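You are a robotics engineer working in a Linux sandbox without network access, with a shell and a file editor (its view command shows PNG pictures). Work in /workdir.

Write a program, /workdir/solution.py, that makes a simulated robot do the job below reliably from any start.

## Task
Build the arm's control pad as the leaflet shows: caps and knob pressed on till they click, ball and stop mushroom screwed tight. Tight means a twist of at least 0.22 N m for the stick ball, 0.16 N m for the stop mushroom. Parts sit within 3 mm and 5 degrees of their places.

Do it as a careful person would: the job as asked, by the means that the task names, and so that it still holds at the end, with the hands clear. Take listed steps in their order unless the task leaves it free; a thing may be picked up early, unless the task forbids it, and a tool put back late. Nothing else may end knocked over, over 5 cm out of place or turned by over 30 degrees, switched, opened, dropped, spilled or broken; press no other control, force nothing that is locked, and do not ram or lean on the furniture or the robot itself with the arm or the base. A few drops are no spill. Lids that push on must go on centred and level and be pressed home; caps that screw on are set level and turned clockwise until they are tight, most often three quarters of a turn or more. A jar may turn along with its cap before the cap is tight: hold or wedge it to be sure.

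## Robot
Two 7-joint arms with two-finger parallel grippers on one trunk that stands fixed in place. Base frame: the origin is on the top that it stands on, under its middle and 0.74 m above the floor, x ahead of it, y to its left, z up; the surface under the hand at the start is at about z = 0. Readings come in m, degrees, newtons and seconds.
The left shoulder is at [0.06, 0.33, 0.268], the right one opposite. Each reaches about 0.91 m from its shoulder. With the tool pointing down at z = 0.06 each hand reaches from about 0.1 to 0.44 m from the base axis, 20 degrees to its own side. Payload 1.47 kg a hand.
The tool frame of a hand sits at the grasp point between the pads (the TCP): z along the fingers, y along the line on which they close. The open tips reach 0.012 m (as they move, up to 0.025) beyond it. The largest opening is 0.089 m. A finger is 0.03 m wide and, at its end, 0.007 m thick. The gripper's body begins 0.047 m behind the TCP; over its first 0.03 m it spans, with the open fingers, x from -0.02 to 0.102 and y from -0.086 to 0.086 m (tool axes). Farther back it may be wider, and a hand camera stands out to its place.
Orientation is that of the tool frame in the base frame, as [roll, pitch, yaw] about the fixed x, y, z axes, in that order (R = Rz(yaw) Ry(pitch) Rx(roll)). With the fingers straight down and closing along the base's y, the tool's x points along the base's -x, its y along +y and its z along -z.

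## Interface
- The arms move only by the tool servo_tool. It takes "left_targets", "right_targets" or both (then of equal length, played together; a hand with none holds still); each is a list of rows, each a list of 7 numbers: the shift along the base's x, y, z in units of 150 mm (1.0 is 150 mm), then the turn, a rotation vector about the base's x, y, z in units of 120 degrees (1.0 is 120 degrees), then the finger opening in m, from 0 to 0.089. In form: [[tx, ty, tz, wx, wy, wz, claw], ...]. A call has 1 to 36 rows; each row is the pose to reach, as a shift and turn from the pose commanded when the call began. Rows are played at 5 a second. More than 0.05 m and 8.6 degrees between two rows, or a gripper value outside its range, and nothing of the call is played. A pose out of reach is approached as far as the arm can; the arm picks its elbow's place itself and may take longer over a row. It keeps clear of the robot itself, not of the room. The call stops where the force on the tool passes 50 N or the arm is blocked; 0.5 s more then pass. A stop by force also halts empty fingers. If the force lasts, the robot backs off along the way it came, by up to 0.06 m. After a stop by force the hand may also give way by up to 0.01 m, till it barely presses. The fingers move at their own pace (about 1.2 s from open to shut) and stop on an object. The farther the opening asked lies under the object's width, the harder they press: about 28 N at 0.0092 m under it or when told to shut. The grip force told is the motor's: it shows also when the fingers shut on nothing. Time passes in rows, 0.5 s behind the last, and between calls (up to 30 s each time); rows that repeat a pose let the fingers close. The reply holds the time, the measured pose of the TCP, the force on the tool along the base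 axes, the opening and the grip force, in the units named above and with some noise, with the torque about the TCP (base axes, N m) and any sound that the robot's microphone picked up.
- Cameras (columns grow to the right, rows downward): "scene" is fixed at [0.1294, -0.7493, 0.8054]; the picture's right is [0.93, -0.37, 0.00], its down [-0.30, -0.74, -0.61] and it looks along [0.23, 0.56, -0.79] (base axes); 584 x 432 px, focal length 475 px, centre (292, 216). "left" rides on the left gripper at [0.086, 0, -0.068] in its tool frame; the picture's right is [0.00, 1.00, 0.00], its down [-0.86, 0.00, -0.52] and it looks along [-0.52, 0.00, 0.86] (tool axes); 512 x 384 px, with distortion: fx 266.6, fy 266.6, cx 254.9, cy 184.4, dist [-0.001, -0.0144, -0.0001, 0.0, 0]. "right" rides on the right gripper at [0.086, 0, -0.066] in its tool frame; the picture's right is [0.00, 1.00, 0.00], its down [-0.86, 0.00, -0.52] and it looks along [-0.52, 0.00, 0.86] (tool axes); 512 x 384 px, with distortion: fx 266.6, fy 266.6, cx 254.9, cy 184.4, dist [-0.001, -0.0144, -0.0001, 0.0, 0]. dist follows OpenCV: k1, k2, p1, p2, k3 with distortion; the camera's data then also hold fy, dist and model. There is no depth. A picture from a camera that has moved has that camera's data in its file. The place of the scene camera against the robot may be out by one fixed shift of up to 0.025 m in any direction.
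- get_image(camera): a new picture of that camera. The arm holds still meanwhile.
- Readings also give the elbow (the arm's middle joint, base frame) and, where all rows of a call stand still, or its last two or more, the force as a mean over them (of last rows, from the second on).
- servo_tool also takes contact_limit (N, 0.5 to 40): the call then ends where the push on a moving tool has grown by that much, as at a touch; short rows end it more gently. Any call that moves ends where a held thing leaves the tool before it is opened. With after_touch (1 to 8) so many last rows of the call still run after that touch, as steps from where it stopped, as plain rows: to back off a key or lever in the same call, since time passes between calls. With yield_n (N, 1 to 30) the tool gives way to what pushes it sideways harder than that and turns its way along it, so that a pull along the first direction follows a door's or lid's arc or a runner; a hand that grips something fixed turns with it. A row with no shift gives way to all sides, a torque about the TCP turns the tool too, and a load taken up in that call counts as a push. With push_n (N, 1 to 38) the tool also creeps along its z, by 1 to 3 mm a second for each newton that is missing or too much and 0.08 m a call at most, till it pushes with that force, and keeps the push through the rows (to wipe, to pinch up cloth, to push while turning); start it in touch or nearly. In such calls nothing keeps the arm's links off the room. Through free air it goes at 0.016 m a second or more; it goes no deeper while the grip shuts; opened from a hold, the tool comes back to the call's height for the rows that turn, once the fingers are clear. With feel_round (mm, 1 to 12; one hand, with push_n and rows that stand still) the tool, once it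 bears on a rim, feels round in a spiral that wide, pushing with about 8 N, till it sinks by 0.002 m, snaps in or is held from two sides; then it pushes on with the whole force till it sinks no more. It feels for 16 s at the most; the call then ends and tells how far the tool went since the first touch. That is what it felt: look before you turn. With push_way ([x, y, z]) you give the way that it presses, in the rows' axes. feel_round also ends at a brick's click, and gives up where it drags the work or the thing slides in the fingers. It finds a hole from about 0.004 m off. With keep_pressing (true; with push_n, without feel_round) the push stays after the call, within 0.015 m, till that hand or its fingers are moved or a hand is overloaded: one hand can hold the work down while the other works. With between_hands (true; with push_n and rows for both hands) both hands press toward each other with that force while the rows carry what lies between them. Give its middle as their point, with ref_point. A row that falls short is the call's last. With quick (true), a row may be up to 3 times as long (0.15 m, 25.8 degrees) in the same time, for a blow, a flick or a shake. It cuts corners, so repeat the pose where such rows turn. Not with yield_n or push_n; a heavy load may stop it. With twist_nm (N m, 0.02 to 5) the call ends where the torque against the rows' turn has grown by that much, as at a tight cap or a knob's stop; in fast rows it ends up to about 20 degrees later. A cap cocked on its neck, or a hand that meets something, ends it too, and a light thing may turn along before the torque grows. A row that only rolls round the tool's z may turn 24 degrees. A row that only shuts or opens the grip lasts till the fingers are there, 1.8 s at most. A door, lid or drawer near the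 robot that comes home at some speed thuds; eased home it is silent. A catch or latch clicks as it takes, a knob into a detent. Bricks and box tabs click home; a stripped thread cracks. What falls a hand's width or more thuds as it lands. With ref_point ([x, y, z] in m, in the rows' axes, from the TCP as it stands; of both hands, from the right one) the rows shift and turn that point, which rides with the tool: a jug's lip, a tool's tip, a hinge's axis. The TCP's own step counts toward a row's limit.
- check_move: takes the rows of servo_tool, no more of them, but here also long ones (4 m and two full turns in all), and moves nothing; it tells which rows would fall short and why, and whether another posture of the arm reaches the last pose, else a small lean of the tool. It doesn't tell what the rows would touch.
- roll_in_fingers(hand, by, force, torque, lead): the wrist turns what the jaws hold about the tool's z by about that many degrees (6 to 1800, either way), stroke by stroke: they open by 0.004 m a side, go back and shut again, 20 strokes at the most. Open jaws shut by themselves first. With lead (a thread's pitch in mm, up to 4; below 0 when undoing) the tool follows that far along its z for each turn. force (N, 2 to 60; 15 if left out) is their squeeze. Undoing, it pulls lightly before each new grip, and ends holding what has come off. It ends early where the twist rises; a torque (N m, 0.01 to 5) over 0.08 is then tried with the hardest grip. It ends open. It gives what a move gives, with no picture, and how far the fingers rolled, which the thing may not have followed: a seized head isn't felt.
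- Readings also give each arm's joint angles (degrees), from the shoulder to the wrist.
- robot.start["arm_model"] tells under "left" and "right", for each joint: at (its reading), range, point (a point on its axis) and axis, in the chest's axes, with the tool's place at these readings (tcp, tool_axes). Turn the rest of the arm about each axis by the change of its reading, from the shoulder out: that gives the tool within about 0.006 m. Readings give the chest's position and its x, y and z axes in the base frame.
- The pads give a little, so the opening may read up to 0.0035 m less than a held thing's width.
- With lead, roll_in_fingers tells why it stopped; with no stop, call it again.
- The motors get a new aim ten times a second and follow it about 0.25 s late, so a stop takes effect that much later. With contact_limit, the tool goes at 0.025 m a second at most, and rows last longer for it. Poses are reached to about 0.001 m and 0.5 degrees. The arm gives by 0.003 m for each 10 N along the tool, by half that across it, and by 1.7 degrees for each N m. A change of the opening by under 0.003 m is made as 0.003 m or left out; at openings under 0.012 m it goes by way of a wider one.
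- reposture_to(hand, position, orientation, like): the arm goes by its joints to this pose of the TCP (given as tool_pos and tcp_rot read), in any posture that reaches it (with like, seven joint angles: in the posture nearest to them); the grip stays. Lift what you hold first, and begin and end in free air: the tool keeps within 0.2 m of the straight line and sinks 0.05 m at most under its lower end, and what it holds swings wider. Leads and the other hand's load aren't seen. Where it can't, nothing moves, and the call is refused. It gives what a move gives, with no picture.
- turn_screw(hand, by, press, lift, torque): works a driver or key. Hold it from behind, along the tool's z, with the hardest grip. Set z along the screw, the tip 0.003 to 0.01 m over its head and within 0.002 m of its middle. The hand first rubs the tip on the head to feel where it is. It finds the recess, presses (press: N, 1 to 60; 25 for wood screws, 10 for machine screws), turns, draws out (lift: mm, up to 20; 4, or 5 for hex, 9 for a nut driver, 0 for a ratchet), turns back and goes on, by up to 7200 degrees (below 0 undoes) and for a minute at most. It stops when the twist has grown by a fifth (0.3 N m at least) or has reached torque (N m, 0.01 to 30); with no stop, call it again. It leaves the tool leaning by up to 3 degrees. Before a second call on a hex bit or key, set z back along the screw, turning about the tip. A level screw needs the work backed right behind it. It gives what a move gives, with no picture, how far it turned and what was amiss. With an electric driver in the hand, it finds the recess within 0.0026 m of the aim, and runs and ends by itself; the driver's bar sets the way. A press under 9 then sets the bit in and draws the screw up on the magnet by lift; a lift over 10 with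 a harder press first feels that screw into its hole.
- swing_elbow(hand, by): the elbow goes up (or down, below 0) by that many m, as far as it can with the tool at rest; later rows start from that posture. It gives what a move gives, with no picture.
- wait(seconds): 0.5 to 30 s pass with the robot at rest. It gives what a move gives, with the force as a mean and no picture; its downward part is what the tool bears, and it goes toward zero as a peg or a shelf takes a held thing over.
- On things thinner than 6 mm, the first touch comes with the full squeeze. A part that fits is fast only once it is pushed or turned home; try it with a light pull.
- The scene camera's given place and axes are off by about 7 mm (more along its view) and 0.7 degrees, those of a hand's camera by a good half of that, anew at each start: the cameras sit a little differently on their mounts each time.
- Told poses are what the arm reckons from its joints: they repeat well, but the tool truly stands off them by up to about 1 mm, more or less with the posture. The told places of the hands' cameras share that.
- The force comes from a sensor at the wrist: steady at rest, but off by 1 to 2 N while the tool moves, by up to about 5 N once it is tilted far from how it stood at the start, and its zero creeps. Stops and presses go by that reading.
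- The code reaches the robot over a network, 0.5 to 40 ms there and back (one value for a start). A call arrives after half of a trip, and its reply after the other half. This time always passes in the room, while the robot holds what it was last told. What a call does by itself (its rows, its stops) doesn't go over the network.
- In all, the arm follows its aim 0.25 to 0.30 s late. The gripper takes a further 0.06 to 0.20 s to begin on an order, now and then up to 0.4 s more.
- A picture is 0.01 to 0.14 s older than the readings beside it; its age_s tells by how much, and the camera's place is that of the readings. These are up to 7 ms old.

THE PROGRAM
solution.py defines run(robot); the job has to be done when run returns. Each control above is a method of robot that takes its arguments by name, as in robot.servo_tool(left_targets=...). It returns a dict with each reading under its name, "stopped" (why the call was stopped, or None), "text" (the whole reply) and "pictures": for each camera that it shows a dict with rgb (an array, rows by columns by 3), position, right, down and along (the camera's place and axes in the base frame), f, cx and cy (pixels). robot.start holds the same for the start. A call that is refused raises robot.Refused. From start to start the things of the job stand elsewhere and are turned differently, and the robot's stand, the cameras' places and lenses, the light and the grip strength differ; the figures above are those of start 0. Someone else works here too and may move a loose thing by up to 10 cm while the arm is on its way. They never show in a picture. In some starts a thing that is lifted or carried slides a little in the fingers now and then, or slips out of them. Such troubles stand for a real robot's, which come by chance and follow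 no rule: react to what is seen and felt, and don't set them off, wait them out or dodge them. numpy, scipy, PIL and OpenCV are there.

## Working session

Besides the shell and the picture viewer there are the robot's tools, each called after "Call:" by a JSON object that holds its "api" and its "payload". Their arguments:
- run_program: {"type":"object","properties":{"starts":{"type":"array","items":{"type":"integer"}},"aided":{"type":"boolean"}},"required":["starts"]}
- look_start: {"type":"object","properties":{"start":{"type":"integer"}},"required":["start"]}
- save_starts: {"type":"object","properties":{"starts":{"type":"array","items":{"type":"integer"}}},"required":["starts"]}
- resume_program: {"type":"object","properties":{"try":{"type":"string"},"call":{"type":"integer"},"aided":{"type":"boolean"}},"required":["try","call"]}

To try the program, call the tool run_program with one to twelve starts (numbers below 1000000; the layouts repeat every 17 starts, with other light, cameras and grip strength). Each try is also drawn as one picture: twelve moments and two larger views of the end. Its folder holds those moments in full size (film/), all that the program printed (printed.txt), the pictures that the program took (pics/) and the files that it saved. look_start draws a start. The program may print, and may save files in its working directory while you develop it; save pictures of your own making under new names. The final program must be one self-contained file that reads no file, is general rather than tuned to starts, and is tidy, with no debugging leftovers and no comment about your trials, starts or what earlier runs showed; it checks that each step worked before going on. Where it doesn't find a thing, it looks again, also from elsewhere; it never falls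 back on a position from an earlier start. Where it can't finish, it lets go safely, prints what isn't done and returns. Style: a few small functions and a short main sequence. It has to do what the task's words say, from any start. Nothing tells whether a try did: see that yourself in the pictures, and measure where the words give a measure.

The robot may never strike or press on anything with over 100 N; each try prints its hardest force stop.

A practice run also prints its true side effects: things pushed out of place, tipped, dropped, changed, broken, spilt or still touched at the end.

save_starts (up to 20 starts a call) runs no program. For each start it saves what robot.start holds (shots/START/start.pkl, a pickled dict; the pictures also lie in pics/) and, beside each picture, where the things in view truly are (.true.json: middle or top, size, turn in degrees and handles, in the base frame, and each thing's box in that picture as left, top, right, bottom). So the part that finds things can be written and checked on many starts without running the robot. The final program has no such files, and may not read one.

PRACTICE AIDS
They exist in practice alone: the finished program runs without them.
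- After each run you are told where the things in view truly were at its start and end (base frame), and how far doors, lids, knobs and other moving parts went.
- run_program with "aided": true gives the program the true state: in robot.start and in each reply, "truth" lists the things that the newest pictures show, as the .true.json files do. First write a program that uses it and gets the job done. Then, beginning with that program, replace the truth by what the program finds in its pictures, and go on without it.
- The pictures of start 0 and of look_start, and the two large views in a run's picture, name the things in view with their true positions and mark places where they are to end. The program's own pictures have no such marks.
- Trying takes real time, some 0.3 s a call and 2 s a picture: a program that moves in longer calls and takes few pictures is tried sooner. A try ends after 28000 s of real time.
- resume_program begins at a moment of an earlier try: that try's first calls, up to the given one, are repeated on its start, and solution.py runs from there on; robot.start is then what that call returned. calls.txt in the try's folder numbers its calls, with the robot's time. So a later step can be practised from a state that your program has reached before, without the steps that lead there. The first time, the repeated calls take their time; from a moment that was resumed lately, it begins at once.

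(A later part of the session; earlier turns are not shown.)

Call:
{"api": "run_program", "payload": {"starts": [400,401,402,403,404,405,406,407,408,409,410,411]}}

```text
start 400: the program ran to its end; ended at 796 s after 467 calls; force stops 0; side effects: none; picture: runs/041_start400/film.png
truly, at the start (base frame, m): pad console middle [0.36, -0.2, 0.04], turned -90.0 degrees; button ring middle [0.184, -0.288, 0.006], turned -118.0 degrees; button ring middle [0.181, -0.199, 0.006], turned -39.0 degrees; button ring middle [0.209, 0.023, 0.006], turned -147.0 degrees; button ring middle [0.494, -0.261, 0.006], turned 65.0 degrees; button ring middle [0.369, 0.057, 0.006], turned 158.0 degrees; dust disc middle [0.442, 0.009, 0.006], turned 144.0 degrees; stick sleeve middle [0.331, -0.506, 0.011], turned -134.0 degrees; stop collar middle [0.393, -0.422, 0.006], turned 135.0 degrees; button cap middle [0.091, -0.039, 0.01], turned -87.0 degrees; button cap middle [0.311, -0.4, 0.01], turned 82.0 degrees; button cap middle [0.277, 0.163, 0.01], turned -23.0 degrees; button cap middle [0.286, -0.469, 0.01], turned -87.0 degrees; button cap middle [0.149, -0.041, 0.01], turned -70.0 degrees; stick ball middle [0.485, -0.184, 0.016], turned 29.0 degrees; stop mushroom middle [0.211, -0.448, 0.014], turned -20.0 degrees
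truly, at the end (base frame, m): pad console middle [0.36, -0.2, 0.04], turned -90.0 degrees; button ring middle [0.323, -0.25, 0.042], turned -46.0 degrees; button ring middle [0.382, -0.25, 0.042], turned -120.0 degrees; button ring middle [0.324, -0.299, 0.042], turned -124.0 degrees; button ring middle [0.382, -0.2, 0.042], turned 106.0 degrees; button ring middle [0.323, -0.2, 0.042], turned -165.0 degrees; dust disc middle [0.338, -0.115, 0.042], turned 13.0 degrees; stick sleeve middle [0.338, -0.115, 0.059], turned 166.0 degrees; stop collar middle [0.395, -0.312, 0.042], turned -101.0 degrees; button cap middle [0.324, -0.2, 0.055], turned -80.0 degrees; button cap middle [0.323, -0.25, 0.055], turned -133.0 degrees; button cap middle [0.323, -0.3, 0.055], turned 1.0 degrees; button cap middle [0.382, -0.2, 0.055], turned 24.0 degrees; button cap middle [0.381, -0.25, 0.055], turned -3.0 degrees; stick ball middle [0.338, -0.115, 0.085], turned -114.0 degrees; stop mushroom middle [0.395, -0.312, 0.063], turned 87.0 degrees
Trying again: the ring is not where it was seen.
Trying again: the ring is not where it was seen.
The control pad is built.

start 401: the program ran to its end; ended at 809 s after 501 calls; force stops 0; side effects: none; picture: runs/041_start401/film.png
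truly, at the start (base frame, m): pad console middle [0.354, -0.229, 0.04], turned -93.0 degrees; button ring middle [0.583, -0.489, 0.006], turned 68.0 degrees; button ring middle [0.513, -0.13, 0.006], turned -49.0 degrees; button ring middle [0.474, 0.062, 0.006], turned 144.0 degrees; button ring middle [0.503, -0.325, 0.006], turned -10.0 degrees; button ring middle [0.312, -0.012, 0.006], turned -68.0 degrees; stick sleeve middle [0.48, -0.438, 0.011], turned -159.0 degrees; stop collar middle [0.107, -0.438, 0.006], turned -63.0 degrees; button cap middle [0.225, -0.194, 0.01], turned 97.0 degrees; button cap middle [0.23, -0.493, 0.01], turned 29.0 degrees; button cap middle [0.145, -0.283, 0.01], turned 35.0 degrees; button cap middle [0.174, -0.196, 0.01], turned 165.0 degrees; button cap middle [0.169, -0.085, 0.01], turned 135.0 degrees; stick ball middle [0.407, -0.452, 0.016], turned 74.0 degrees; stop mushroom middle [0.317, -0.445, 0.014], turned 3.0 degrees; speed knob middle [0.556, 0.114, 0.01], turned 133.0 degrees
truly, at the end (base frame, m): pad console middle [0.354, -0.228, 0.04], turned -93.0 degrees; button ring middle [0.312, -0.326, 0.042], turned 163.0 degrees; button ring middle [0.373, -0.28, 0.042], turned -6.0 degrees; button ring middle [0.315, -0.277, 0.042], turned -172.0 degrees; button ring middle [0.376, -0.229, 0.042], turned 13.0 degrees; button ring middle [0.318, -0.226, 0.042], turned -32.0 degrees; dust disc middle [0.337, -0.142, 0.042], turned -116.0 degrees; stick sleeve middle [0.337, -0.143, 0.059], turned 122.0 degrees; stop collar middle [0.384, -0.343, 0.042], turned 91.0 degrees; button cap middle [0.318, -0.226, 0.055], turned 34.0 degrees; button cap middle [0.315, -0.276, 0.055], turned 160.0 degrees; button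 cap middle [0.312, -0.326, 0.055], turned 92.0 degrees; button cap middle [0.376, -0.23, 0.055], turned -147.0 degrees; button cap middle [0.373, -0.28, 0.055], turned 155.0 degrees; stick ball middle [0.337, -0.142, 0.085], turned -27.0 degrees; stop mushroom middle [0.384, -0.342, 0.063], turned 118.0 degrees
Trying again: the ring is not where it was seen.
The control pad is built.

start 402: the program ran to its end; ended at 907 s after 540 calls; force stops 0; side effects: none; picture: runs/041_start402/film.png
truly, at the start (base frame, m): pad console middle [0.346, -0.211, 0.04], turned -92.0 degrees; button ring middle [0.495, -0.293, 0.006], turned 97.0 degrees; button ring middle [0.321, -0.016, 0.006], turned -155.0 degrees; button ring middle [0.479, -0.079, 0.006], turned 163.0 degrees; button ring middle [0.194, -0.15, 0.006], turned 78.0 degrees; button ring middle [0.372, 0.082, 0.006], turned -14.0 degrees; dust disc middle [0.314, 0.161, 0.006], turned -114.0 degrees; stop collar middle [0.127, -0.411, 0.006], turned 83.0 degrees; button cap middle [0.177, 0.125, 0.01], turned -83.0 degrees; button cap middle [0.223, -0.48, 0.01], turned 41.0 degrees; button cap middle [0.065, -0.249, 0.01], turned 172.0 degrees; button cap middle [0.578, -0.426, 0.01], turned 162.0 degrees; button cap middle [0.223, 0.025, 0.01], turned -176.0 degrees; stick ball middle [0.318, -0.466, 0.016], turned 88.0 degrees; stop mushroom middle [0.436, -0.423, 0.014], turned -127.0 degrees; speed knob middle [0.148, -0.094, 0.01], turned 156.0 degrees
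truly, at the end (base frame, m): pad console middle [0.346, -0.211, 0.04], turned -92.0 degrees; button ring middle [0.367, -0.262, 0.042], turned -150.0 degrees; button ring middle [0.311, -0.209, 0.042], turned -137.0 degrees; button ring middle [0.368, -0.212, 0.042], turned 80.0 degrees; button ring middle [0.309, -0.259, 0.042], turned 113.0 degrees; button ring middle [0.307, -0.31, 0.042], turned 21.0 degrees; dust disc middle [0.326, -0.125, 0.042], turned 92.0 degrees; stop collar middle [0.379, -0.325, 0.042], turned -138.0 degrees; button cap middle [0.31, -0.21, 0.055], turned -71.0 degrees; button cap middle [0.309, -0.26, 0.055], turned 173.0 degrees; button cap middle [0.307, -0.31, 0.055], turned -99.0 degrees; button cap middle [0.368, -0.212, 0.055], turned 2.0 degrees; button cap middle [0.367, -0.262, 0.055], turned -152.0 degrees; stick ball middle [0.327, -0.125, 0.085], turned -26.0 degrees; stop mushroom middle [0.379, -0.324, 0.063], turned -55.0 degrees; speed knob middle [0.4, -0.151, 0.05], turned -9.0 degrees
The control pad is built.

start 403: the program ran to its end; ended at 853 s after 508 calls; force stops 0; side effects: none; picture: runs/041_start403/film.png
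truly, at the start (base frame, m): pad console middle [0.325, 0.17, 0.04], turned -135.0 degrees; button ring middle [0.281, 0.307, 0.006], turned 51.0 degrees; button ring middle [0.709, 0.24, 0.006], turned -45.0 degrees; button ring middle [0.422, 0.368, 0.006], turned 47.0 degrees; button ring middle [0.329, 0.379, 0.006], turned -180.0 degrees; dust disc middle [0.567, 0.427, 0.006], turned -133.0 degrees; stick sleeve middle [0.431, 0.096, 0.011], turned 95.0 degrees; stop collar middle [0.157, -0.175, 0.006], turned 171.0 degrees; button cap middle [0.377, 0.018, 0.01], turned 95.0 degrees; button cap middle [0.091, 0.104, 0.01], turned -13.0 degrees; button cap middle [0.482, 0.118, 0.01], turned -35.0 degrees; button cap middle [0.212, 0.362, 0.01], turned -16.0 degrees; button cap middle [0.52, 0.336, 0.01], turned 6.0 degrees; stick ball middle [0.283, -0.055, 0.016], turned 106.0 degrees; stop mushroom middle [0.167, 0.281, 0.014], turned 153.0 degrees; speed knob middle [0.257, 0.409, 0.01], turned -146.0 degrees
truly, at the end (base frame, m): pad console middle [0.325, 0.17, 0.04], turned -135.0 degrees; button ring middle [0.265, 0.16, 0.042], turned -91.0 degrees; button ring middle [0.341, 0.155, 0.042], turned -18.0 degrees; button ring middle [0.229, 0.124, 0.042], turned -42.0 degrees; button ring middle [0.3, 0.195, 0.042], turned 87.0 degrees; button ring middle [0.306, 0.119, 0.042], turned -145.0 degrees; dust disc middle [0.369, 0.246, 0.042], turned 81.0 degrees; stick sleeve middle [0.369, 0.245, 0.059], turned -27.0 degrees; stop collar middle [0.272, 0.064, 0.042], turned -63.0 degrees; button cap middle [0.3, 0.195, 0.055], turned -86.0 degrees; button cap middle [0.264, 0.16, 0.055], turned 104.0 degrees; button cap middle [0.229, 0.124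, 0.055], turned -32.0 degrees; button cap middle [0.341, 0.154, 0.055], turned 17.0 degrees; button cap middle [0.305, 0.119, 0.055], turned 51.0 degrees; stick ball middle [0.37, 0.245, 0.085], turned -14.0 degrees; stop mushroom middle [0.272, 0.065, 0.063], turned -133.0 degrees
The control pad is built.

start 404: the program ran to its end; ended at 834 s after 503 calls; force stops 0; side effects: none; picture: runs/041_start404/film.png
truly, at the start (base frame, m): pad console middle [0.309, 0.176, 0.04], turned -136.0 degrees; button ring middle [0.237, -0.109, 0.006], turned 80.0 degrees; button ring middle [0.221, 0.38, 0.006], turned 123.0 degrees; button ring middle [0.672, 0.249, 0.006], turned -154.0 degrees; button ring middle [0.264, 0.329, 0.006], turned -126.0 degrees; button ring middle [0.428, 0.345, 0.006], turned -39.0 degrees; dust disc middle [0.327, 0.396, 0.006], turned -14.0 degrees; stick sleeve middle [0.334, -0.01, 0.011], turned 55.0 degrees; stop collar middle [0.411, 0.028, 0.006], turned 133.0 degrees; button cap middle [0.521, 0.312, 0.01], turned 34.0 degrees; button cap middle [0.289, -0.054, 0.01], turned 29.0 degrees; button cap middle [0.244, 0.443, 0.01], turned -109.0 degrees; button cap middle [0.11, -0.022, 0.01], turned 165.0 degrees; button cap middle [0.513, 0.126, 0.01], turned -35.0 degrees; stick ball middle [0.077, 0.17, 0.016], turned -87.0 degrees; stop mushroom middle [0.159, 0.059, 0.014], turned 40.0 degrees
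truly, at the end (base frame, m): pad console middle [0.309, 0.176, 0.04], turned -136.0 degrees; button ring middle [0.248, 0.168, 0.042], turned -147.0 degrees; button ring middle [0.284, 0.203, 0.042], turned 149.0 degrees; button ring middle [0.212, 0.133, 0.042], turned 168.0 degrees; button ring middle [0.288, 0.126, 0.042], turned -81.0 degrees; button ring middle [0.325, 0.161, 0.042], turned -7.0 degrees; dust disc middle [0.355, 0.251, 0.042], turned -162.0 degrees; stick sleeve middle [0.355, 0.251, 0.059], turned -30.0 degrees; stop collar middle [0.253, 0.072, 0.042], turned 67.0 degrees; button cap middle [0.284, 0.202, 0.055], turned 80.0 degrees; button cap middle [0.248, 0.168, 0.055], turned 148.0 degrees; button cap middle [0.212, 0.133, 0.055], turned -96.0 degrees; button cap middle [0.324, 0.16, 0.055], turned -71.0 degrees; button cap middle [0.288, 0.126, 0.055], turned -88.0 degrees; stick ball middle [0.355, 0.251, 0.085], turned -170.0 degrees; stop mushroom middle [0.253, 0.073, 0.063], turned 37.0 degrees
The control pad is built.

start 405: the program ran to its end; ended at 835 s after 495 calls; force stops 0; side effects: none; picture: runs/041_start405/film.png
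truly, at the start (base frame, m): pad console middle [0.336, 0.094, 0.04], turned -135.0 degrees; button ring middle [0.171, -0.175, 0.006], turned -43.0 degrees; button ring middle [0.249, 0.284, 0.006], turned 149.0 degrees; button ring middle [0.448, 0.016, 0.006], turned 142.0 degrees; button ring middle [0.325, -0.108, 0.006], turned 136.0 degrees; button ring middle [0.544, 0.33, 0.006], turned 173.0 degrees; dust disc middle [0.589, 0.226, 0.006], turned -82.0 degrees; stick sleeve middle [0.19, -0.062, 0.011], turned -86.0 degrees; stop collar middle [0.277, -0.225, 0.006], turned 177.0 degrees; button cap middle [0.19, 0.179, 0.01], turned 26.0 degrees; button cap middle [0.12, -0.025, 0.01], turned 168.0 degrees; button cap middle [0.386, -0.022, 0.01], turned -61.0 degrees; button cap middle [0.084, -0.111, 0.01], turned -24.0 degrees; button cap middle [0.349, 0.296, 0.01], turned 46.0 degrees; stick ball middle [0.084, -0.216, 0.016], turned 69.0 degrees; speed knob middle [0.389, 0.363, 0.01], turned 58.0 degrees
truly, at the end (base frame, m): pad console middle [0.336, 0.094, 0.04], turned -135.0 degrees; button ring middle [0.31, 0.119, 0.042], turned 22.0 degrees; button ring middle [0.276, 0.083, 0.042], turned -151.0 degrees; button ring middle [0.352, 0.078, 0.042], turned -84.0 degrees; button ring middle [0.317, 0.043, 0.042], turned -89.0 degrees; button ring middle [0.241, 0.048, 0.042], turned -143.0 degrees; dust disc middle [0.38, 0.17, 0.042], turned 156.0 degrees; stick sleeve middle [0.38, 0.169, 0.059], turned -159.0 degrees; stop collar middle [0.283, -0.011, 0.042], turned -69.0 degrees; button cap middle [0.311, 0.119, 0.055], turned 161.0 degrees; button cap middle [0.275, 0.083, 0.055], turned -116.0 degrees; button cap middle [0.24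, 0.048, 0.055], turned 32.0 degrees; button cap middle [0.352, 0.078, 0.055], turned 109.0 degrees; button cap middle [0.317, 0.043, 0.055], turned 108.0 degrees; stick ball middle [0.38, 0.17, 0.085], turned -137.0 degrees; stop mushroom middle [0.283, -0.011, 0.063], turned -137.0 degrees
Trying again: the ring is not where it was seen.
The control pad is built.

start 406: the program ran to its end; ended at 841 s after 506 calls; force stops 0; side effects: none; picture: runs/041_start406/film.png
truly, at the start (base frame, m): pad console middle [0.36, -0.2, 0.04], turned -90.0 degrees; button ring middle [0.281, -0.461, 0.006], turned 166.0 degrees; button ring middle [0.174, 0.105, 0.006], turned -93.0 degrees; button ring middle [0.437, -0.513, 0.006], turned 86.0 degrees; button ring middle [0.326, -0.007, 0.006], turned 103.0 degrees; dust disc middle [0.228, -0.024, 0.006], turned -98.0 degrees; stick sleeve middle [0.243, -0.107, 0.011], turned 176.0 degrees; stop collar middle [0.228, -0.289, 0.006], turned 13.0 degrees; button cap middle [0.358, 0.164, 0.01], turned -16.0 degrees; button cap middle [0.522, -0.487, 0.01], turned 98.0 degrees; button cap middle [0.489, -0.204, 0.01], turned -70.0 degrees; button cap middle [0.1, -0.136, 0.01], turned -3.0 degrees; button cap middle [0.143, -0.066, 0.01], turned -39.0 degrees; stick ball middle [0.211, -0.213, 0.016], turned -86.0 degrees; stop mushroom middle [0.36, -0.407, 0.014], turned 107.0 degrees; speed knob middle [0.454, 0.025, 0.01], turned -76.0 degrees
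truly, at the end (base frame, m): pad console middle [0.36, -0.2, 0.04], turned -90.0 degrees; button ring middle [0.382, -0.25, 0.042], turned -74.0 degrees; button ring middle [0.324, -0.25, 0.042], turned -77.0 degrees; button ring middle [0.324, -0.2, 0.042], turned -135.0 degrees; button ring middle [0.324, -0.3, 0.042], turned -159.0 degrees; button ring middle [0.382, -0.2, 0.042], turned 112.0 degrees; dust disc middle [0.339, -0.115, 0.042], turned 118.0 degrees; stick sleeve middle [0.338, -0.115, 0.059], turned -90.0 degrees; stop collar middle [0.396, -0.312, 0.042], turned 89.0 degrees; button cap middle [0.324, -0.2, 0.055], turned 15.0 degrees; button cap middle [0.324, -0.25, 0.055], turned -153.0 degrees; button cap middle [0.324, -0.3, 0.055], turned 14.0 degrees; button cap middle [0.382, -0.2, 0.055], turned 10.0 degrees; button cap middle [0.382, -0.25, 0.055], turned -42.0 degrees; stick ball middle [0.338, -0.115, 0.085], turned 92.0 degrees; stop mushroom middle [0.396, -0.312, 0.063], turned -94.0 degrees
Trying again: the knob is not where it was seen.
The control pad is built.

start 407: the program ran to its end; ended at 881 s after 510 calls; force stops 0; side effects: none; picture: runs/041_start407/film.png
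truly, at the start (base frame, m): pad console middle [0.292, -0.063, 0.04], turned -46.0 degrees; button ring middle [0.536, -0.096, 0.006], turned 50.0 degrees; button ring middle [0.215, -0.187, 0.006], turned -85.0 degrees; button ring middle [0.167, -0.269, 0.006], turned 33.0 degrees; button ring middle [-0.092, 0.132, 0.006], turned 51.0 degrees; dust disc middle [0.24, 0.185, 0.006], turned 42.0 degrees; stop collar middle [0.47, -0.23, 0.006], turned -120.0 degrees; button cap middle [0.058, 0.077, 0.01], turned 18.0 degrees; button cap middle [0.331, -0.29, 0.01], turned 110.0 degrees; button cap middle [0.362, 0.042, 0.01], turned 124.0 degrees; button cap middle [0.483, -0.141, 0.01], turned 117.0 degrees; button cap middle [0.161, -0.146, 0.01], turned 119.0 degrees; stick ball middle [0.451, -0.026, 0.016], turned -53.0 degrees; stop mushroom middle [0.046, -0.173, 0.014], turned 16.0 degrees; speed knob middle [0.133, 0.062, 0.01], turned -91.0 degrees; leaflet middle [0.519, 0.142, 0.133], turned -46.0 degrees
truly, at the end (base frame, m): pad console middle [0.292, -0.064, 0.04], turned -46.0 degrees; button ring middle [0.3, -0.125, 0.042], turned -173.0 degrees; button ring middle [0.308, -0.049, 0.042], turned -134.0 degrees; button ring middle [0.342, -0.085, 0.042], turned 99.0 degrees; button ring middle [0.265, -0.088, 0.042], turned 137.0 degrees; dust disc middle [0.218, -0.017, 0.042], turned -85.0 degrees; stick sleeve middle [0.217, -0.017, 0.059], turned -59.0 degrees; stop collar middle [0.396, -0.12, 0.042], turned -1.0 degrees; button cap middle [0.266, -0.089, 0.055], turned 62.0 degrees; button cap middle [0.301, -0.125, 0.055], turned -125.0 degrees; button cap middle [0.335, -0.161, 0.055], turned -152.0 degrees; button cap middle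 [0.308, -0.049, 0.055], turned -84.0 degrees; button cap middle [0.343, -0.085, 0.055], turned -169.0 degrees; stick ball middle [0.218, -0.017, 0.085], turned 158.0 degrees; stop mushroom middle [0.395, -0.12, 0.063], turned 171.0 degrees; speed knob middle [0.287, 0.017, 0.05], turned 133.0 degrees
The control pad is built.

start 408: the program ran to its end; ended at 774 s after 472 calls; force stops 0; side effects: none; picture: runs/041_start408/film.png
truly, at the start (base frame, m): pad console middle [0.352, -0.195, 0.04], turned -87.0 degrees; button ring middle [0.171, -0.308, 0.006], turned -104.0 degrees; button ring middle [0.15, -0.053, 0.006], turned -10.0 degrees; button ring middle [0.5, -0.157, 0.006], turned 84.0 degrees; button ring middle [0.479, -0.086, 0.006], turned -145.0 degrees; dust disc middle [0.507, 0.049, 0.006], turned 91.0 degrees; stick sleeve middle [0.211, -0.049, 0.011], turned 83.0 degrees; stop collar middle [0.427, -0.411, 0.006], turned -138.0 degrees; button cap middle [0.233, 0.052, 0.01], turned 47.0 degrees; button cap middle [0.17, -0.468, 0.01], turned -93.0 degrees; button cap middle [0.227, -0.259, 0.01], turned -99.0 degrees; button cap middle [0.485, -0.309, 0.01], turned 145.0 degrees; button cap middle [0.311, 0.167, 0.01], turned -78.0 degrees; stick ball middle [0.456, -0.498, 0.016], turned -130.0 degrees; stop mushroom middle [0.254, -0.422, 0.014], turned -144.0 degrees; speed knob middle [0.469, -0.012, 0.01], turned -110.0 degrees
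truly, at the end (base frame, m): pad console middle [0.352, -0.195, 0.04], turned -87.0 degrees; button ring middle [0.321, -0.297, 0.042], turned -130.0 degrees; button ring middle [0.319, -0.247, 0.042], turned -24.0 degrees; button ring middle [0.316, -0.197, 0.042], turned 51.0 degrees; button ring middle [0.377, -0.244, 0.042], turned 126.0 degrees; button ring middle [0.373, -0.194, 0.042], turned -72.0 degrees; dust disc middle [0.325, -0.112, 0.042], turned -36.0 degrees; stick sleeve middle [0.325, -0.112, 0.059], turned -51.0 degrees; stop collar middle [0.393, -0.306, 0.042], turned -22.0 degrees; button cap middle [0.316, -0.197, 0.055], turned 75.0 degrees; button cap middle [0.318, -0.247, 0.055], turned 51.0 degrees; button cap middle [0.321, -0.297, 0.055], turned -29.0 degrees; button cap middle [0.374, -0.194, 0.055], turned -145.0 degrees; button cap middle [0.376, -0.244, 0.055], turned -48.0 degrees; stick ball middle [0.325, -0.112, 0.085], turned 139.0 degrees; stop mushroom middle [0.394, -0.305, 0.063], turned -20.0 degrees
The control pad is built.

start 409: the program ran to its end; ended at 1026 s after 620 calls; force stops 0; side effects: none; picture: runs/041_start409/film.png
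truly, at the start (base frame, m): pad console middle [0.354, 0.194, 0.04], turned -134.0 degrees; button ring middle [0.065, 0.078, 0.006], turned -56.0 degrees; button ring middle [0.227, 0.271, 0.006], turned 91.0 degrees; button ring middle [0.452, 0.372, 0.006], turned -90.0 degrees; button ring middle [0.328, -0.043, 0.006], turned -128.0 degrees; button ring middle [0.302, 0.469, 0.006], turned 120.0 degrees; dust disc middle [0.613, 0.378, 0.006], turned 26.0 degrees; stick sleeve middle [0.21, 0.062, 0.011], turned -122.0 degrees; stop collar middle [0.093, -0.087, 0.006], turned -41.0 degrees; button cap middle [0.553, 0.289, 0.01], turned -25.0 degrees; button cap middle [0.17, -0.165, 0.01], turned -75.0 degrees; button cap middle [0.466, 0.112, 0.01], turned -177.0 degrees; button cap middle [0.084, 0.162, 0.01], turned -148.0 degrees; button cap middle [0.176, 0.362, 0.01], turned -98.0 degrees; stop mushroom middle [0.11, 0.01, 0.014], turned -62.0 degrees; speed knob middle [0.524, 0.354, 0.01], turned -45.0 degrees
truly, at the end (base frame, m): pad console middle [0.353, 0.194, 0.04], turned -134.0 degrees; button ring middle [0.37, 0.179, 0.042], turned -71.0 degrees; button ring middle [0.334, 0.143, 0.042], turned 157.0 degrees; button ring middle [0.258, 0.148, 0.042], turned -70.0 degrees; button ring middle [0.293, 0.184, 0.042], turned 122.0 degrees; button ring middle [0.327, 0.219, 0.042], turned 136.0 degrees; dust disc middle [0.397, 0.271, 0.042], turned -111.0 degrees; stick sleeve middle [0.397, 0.27, 0.059], turned -143.0 degrees; stop collar middle [0.301, 0.088, 0.042], turned 91.0 degrees; button cap middle [0.328, 0.219, 0.055], turned 26.0 degrees; button cap middle [0.293, 0.184, 0.055], turned 49.0 degrees; button cap middle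 [0.258, 0.148, 0.055], turned -122.0 degrees; button cap middle [0.369, 0.179, 0.055], turned -19.0 degrees; button cap middle [0.334, 0.143, 0.055], turned -66.0 degrees; stick ball middle [0.397, 0.271, 0.085], turned -43.0 degrees; stop mushroom middle [0.301, 0.089, 0.063], turned 69.0 degrees
Trying again: the ball does not go onto the MOVE post.
The control pad is built.

start 410: the program ran to its end; ended at 830 s after 507 calls; force stops 0; side effects: none; picture: runs/041_start410/film.png
truly, at the start (base frame, m): pad console middle [0.36, -0.25, 0.04], turned -90.0 degrees; button ring middle [0.465, -0.499, 0.006], turned 49.0 degrees; button ring middle [0.489, 0.042, 0.006], turned -97.0 degrees; button ring middle [0.185, 0.036, 0.006], turned 126.0 degrees; button ring middle [0.251, -0.431, 0.006], turned -6.0 degrees; button ring middle [0.51, -0.288, 0.006], turned -35.0 degrees; dust disc middle [0.307, -0.012, 0.006], turned 176.0 degrees; stick sleeve middle [0.199, -0.239, 0.011], turned -47.0 degrees; stop collar middle [0.38, -0.535, 0.006], turned -121.0 degrees; button cap middle [0.226, -0.159, 0.01], turned 65.0 degrees; button cap middle [0.348, -0.458, 0.01], turned 79.0 degrees; button cap middle [0.089, -0.049, 0.01], turned -178.0 degrees; button cap middle [0.196, -0.372, 0.01], turned -175.0 degrees; button cap middle [0.25, 0.067, 0.01], turned 82.0 degrees; stick ball middle [0.217, -0.315, 0.016], turned 50.0 degrees; stop mushroom middle [0.507, -0.38, 0.014], turned -75.0 degrees
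truly, at the end (base frame, m): pad console middle [0.36, -0.25, 0.04], turned -90.0 degrees; button ring middle [0.324, -0.35, 0.042], turned -46.0 degrees; button ring middle [0.382, -0.249, 0.042], turned 12.0 degrees; dust disc middle [0.338, -0.165, 0.042], turned 21.0 degrees; stop mushroom middle [0.396, -0.362, 0.063], turned 27.0 degrees; speed knob middle [0.412, -0.188, 0.05], turned 123.0 degrees
Trying again: the ring is not where it was seen.
Trying again: the dust disc is not where it was seen.
The control pad is built.

start 411: the program ran to its end; ended at 784 s after 479 calls; force stops 0; side effects: none; picture: runs/041_start411/film.png
truly, at the start (base frame, m): pad console middle [0.356, -0.3, 0.04], turned -90.0 degrees; button ring middle [0.42, -0.484, 0.006], turned -52.0 degrees; button ring middle [0.5, -0.289, 0.006], turned -138.0 degrees; button ring middle [0.369, -0.104, 0.006], turned -122.0 degrees; button ring middle [0.476, -0.129, 0.006], turned -88.0 degrees; button ring middle [0.445, 0.007, 0.006], turned -85.0 degrees; dust disc middle [0.341, 0.148, 0.006], turned -129.0 degrees; stick sleeve middle [0.246, -0.032, 0.011], turned 9.0 degrees; stop collar middle [0.206, -0.618, 0.006], turned -59.0 degrees; button cap middle [0.162, -0.194, 0.01], turned 61.0 degrees; button cap middle [0.309, -0.057, 0.01], turned 148.0 degrees; button cap middle [0.384, -0.58, 0.01], turned -152.0 degrees; button cap middle [0.579, 0.012, 0.01], turned -65.0 degrees; stick ball middle [0.235, -0.499, 0.016], turned 21.0 degrees; stop mushroom middle [0.177, -0.267, 0.014], turned -163.0 degrees; speed knob middle [0.443, -0.07, 0.01], turned -71.0 degrees
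truly, at the end (base frame, m): pad console middle [0.356, -0.3, 0.04], turned -90.0 degrees; button ring middle [0.319, -0.399, 0.042], turned 122.0 degrees; button ring middle [0.378, -0.299, 0.042], turned 157.0 degrees; button ring middle [0.319, -0.299, 0.042], turned -107.0 degrees; button ring middle [0.377, -0.349, 0.042], turned 177.0 degrees; button ring middle [0.319, -0.349, 0.042], turned -37.0 degrees; dust disc middle [0.334, -0.215, 0.042], turned 81.0 degrees; stick sleeve middle [0.335, -0.215, 0.059], turned -139.0 degrees; stop collar middle [0.391, -0.411, 0.042], turned 95.0 degrees; button cap middle [0.32, -0.299, 0.055], turned 98.0 degrees; button cap middle [0.319, -0.349, 0.055], turned 92.0 degrees; button cap middle [0.319, -0.399, 0.055], turned -169.0 degrees; button cap middle [0.378, -0.3, 0.055], turned -24.0 degrees; button cap middle [0.377, -0.35, 0.055], turned -48.0 degrees; stick ball middle [0.334, -0.215, 0.085], turned -71.0 degrees; stop mushroom middle [0.391, -0.412, 0.063], turned -97.0 degrees
Trying again: the ring is not where it was seen.
The control pad is built.
```

View /workdir/runs/041_start410/film.png

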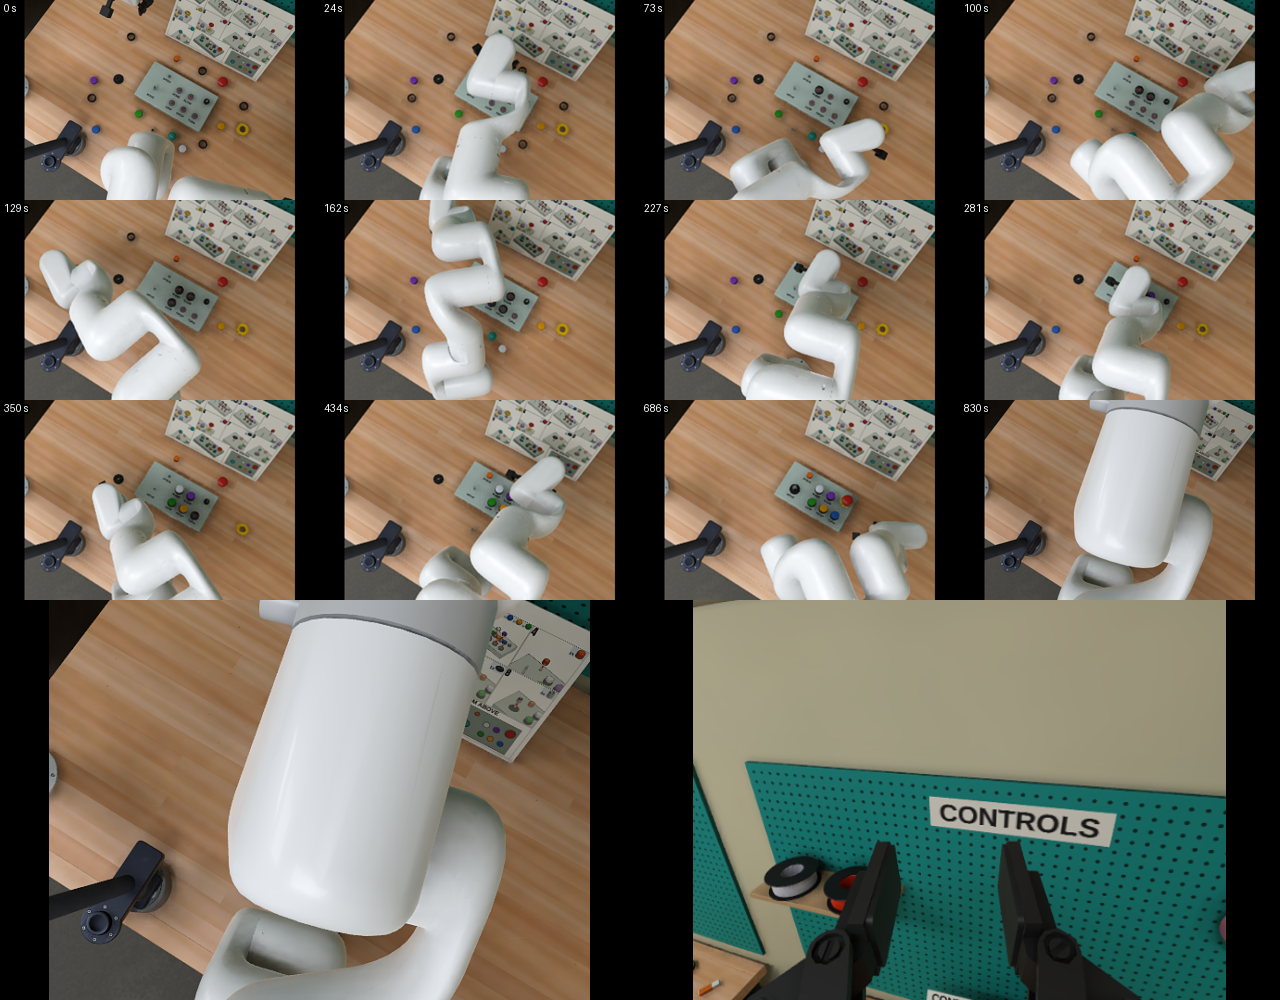

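```bash
cd /workdir && ls runs/041_start400 runs/041_start400/film && ls runs/041_start400/pics | tail -5 && tail -5 runs/041_start400/calls.txt | cut -c1-250 && cat runs/041_start400/printed.txt; cat tmp/t34.py
```

```text
runs/041_start400:
calls.txt
film
film.png
pics
printed.txt
solution.py

runs/041_start400/film:
00_0s.png
01_25s.png
02_76s.png
03_100s.png
04_127s.png
05_182s.png
06_227s.png
07_314s.png
08_388s.png
09_479s.png
10_749s.png
11_796s.png
481_right.png
486_right.json
486_right.png
513_right.json
513_right.png
463 788.3 s servo_tool
464 791.4 s reposture_to
465 791.5 s get_image
466 792.7 s servo_tool
467 796.0 s reposture_to
Trying again: the ring is not where it was seen.
Trying again: the ring is not where it was seen.
The control pad is built.
exec(open('tmp/common.py').read())
ims=[]
for s in sys.argv[1:]:
    r,ii=s.split(':'); V,f=load(r)
    for i in map(int,ii.split(',')):
        a=bgr(V[i]); cv2.putText(a,f'{r[-3:]} {i} {V[i].tag.split("/")[-1]}',(4,20),0,.7,(0,255,255),2); ims.append(a)
sheet(ims,4 if len(ims)>9 else 3,scale=0.65 if len(ims)>9 else 0.8)
```

```bash
cd /workdir && cat > tmp/endsheet.py <<'EOF'
import sys,glob,cv2,numpy as np,re
run=sys.argv[1]; mode=sys.argv[2]
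ims=[]
for d in sorted(glob.glob(f'runs/{run}_start*')):
    if mode=='hand':
        f=sorted(glob.glob(d+'/pics/*.png'),key=lambda p:int(re.findall(r'(\d+)_\w+\.png',p)[0]))[-1]
        a=cv2.imread(f)
    else:
        f=sorted(glob.glob(d+'/film/*.png'))[-1]
        a=cv2.imread(f)
    a=cv2.resize(a,(512,384))
    cv2.putText(a,d.split('start')[-1],(4,24),0,.8,(0,255,255),2); ims.append(a)
while len(ims)%3: ims.append(0*ims[0])
cv2.imwrite(f'tmp/end_{mode}.png',np.vstack([np.hstack(ims[i:i+3]) for i in range(0,len(ims),3)]))
EOF
python3 tmp/endsheet.py 041 hand; python3 tmp/endsheet.py 041 scene
```

```text
(no output)
```

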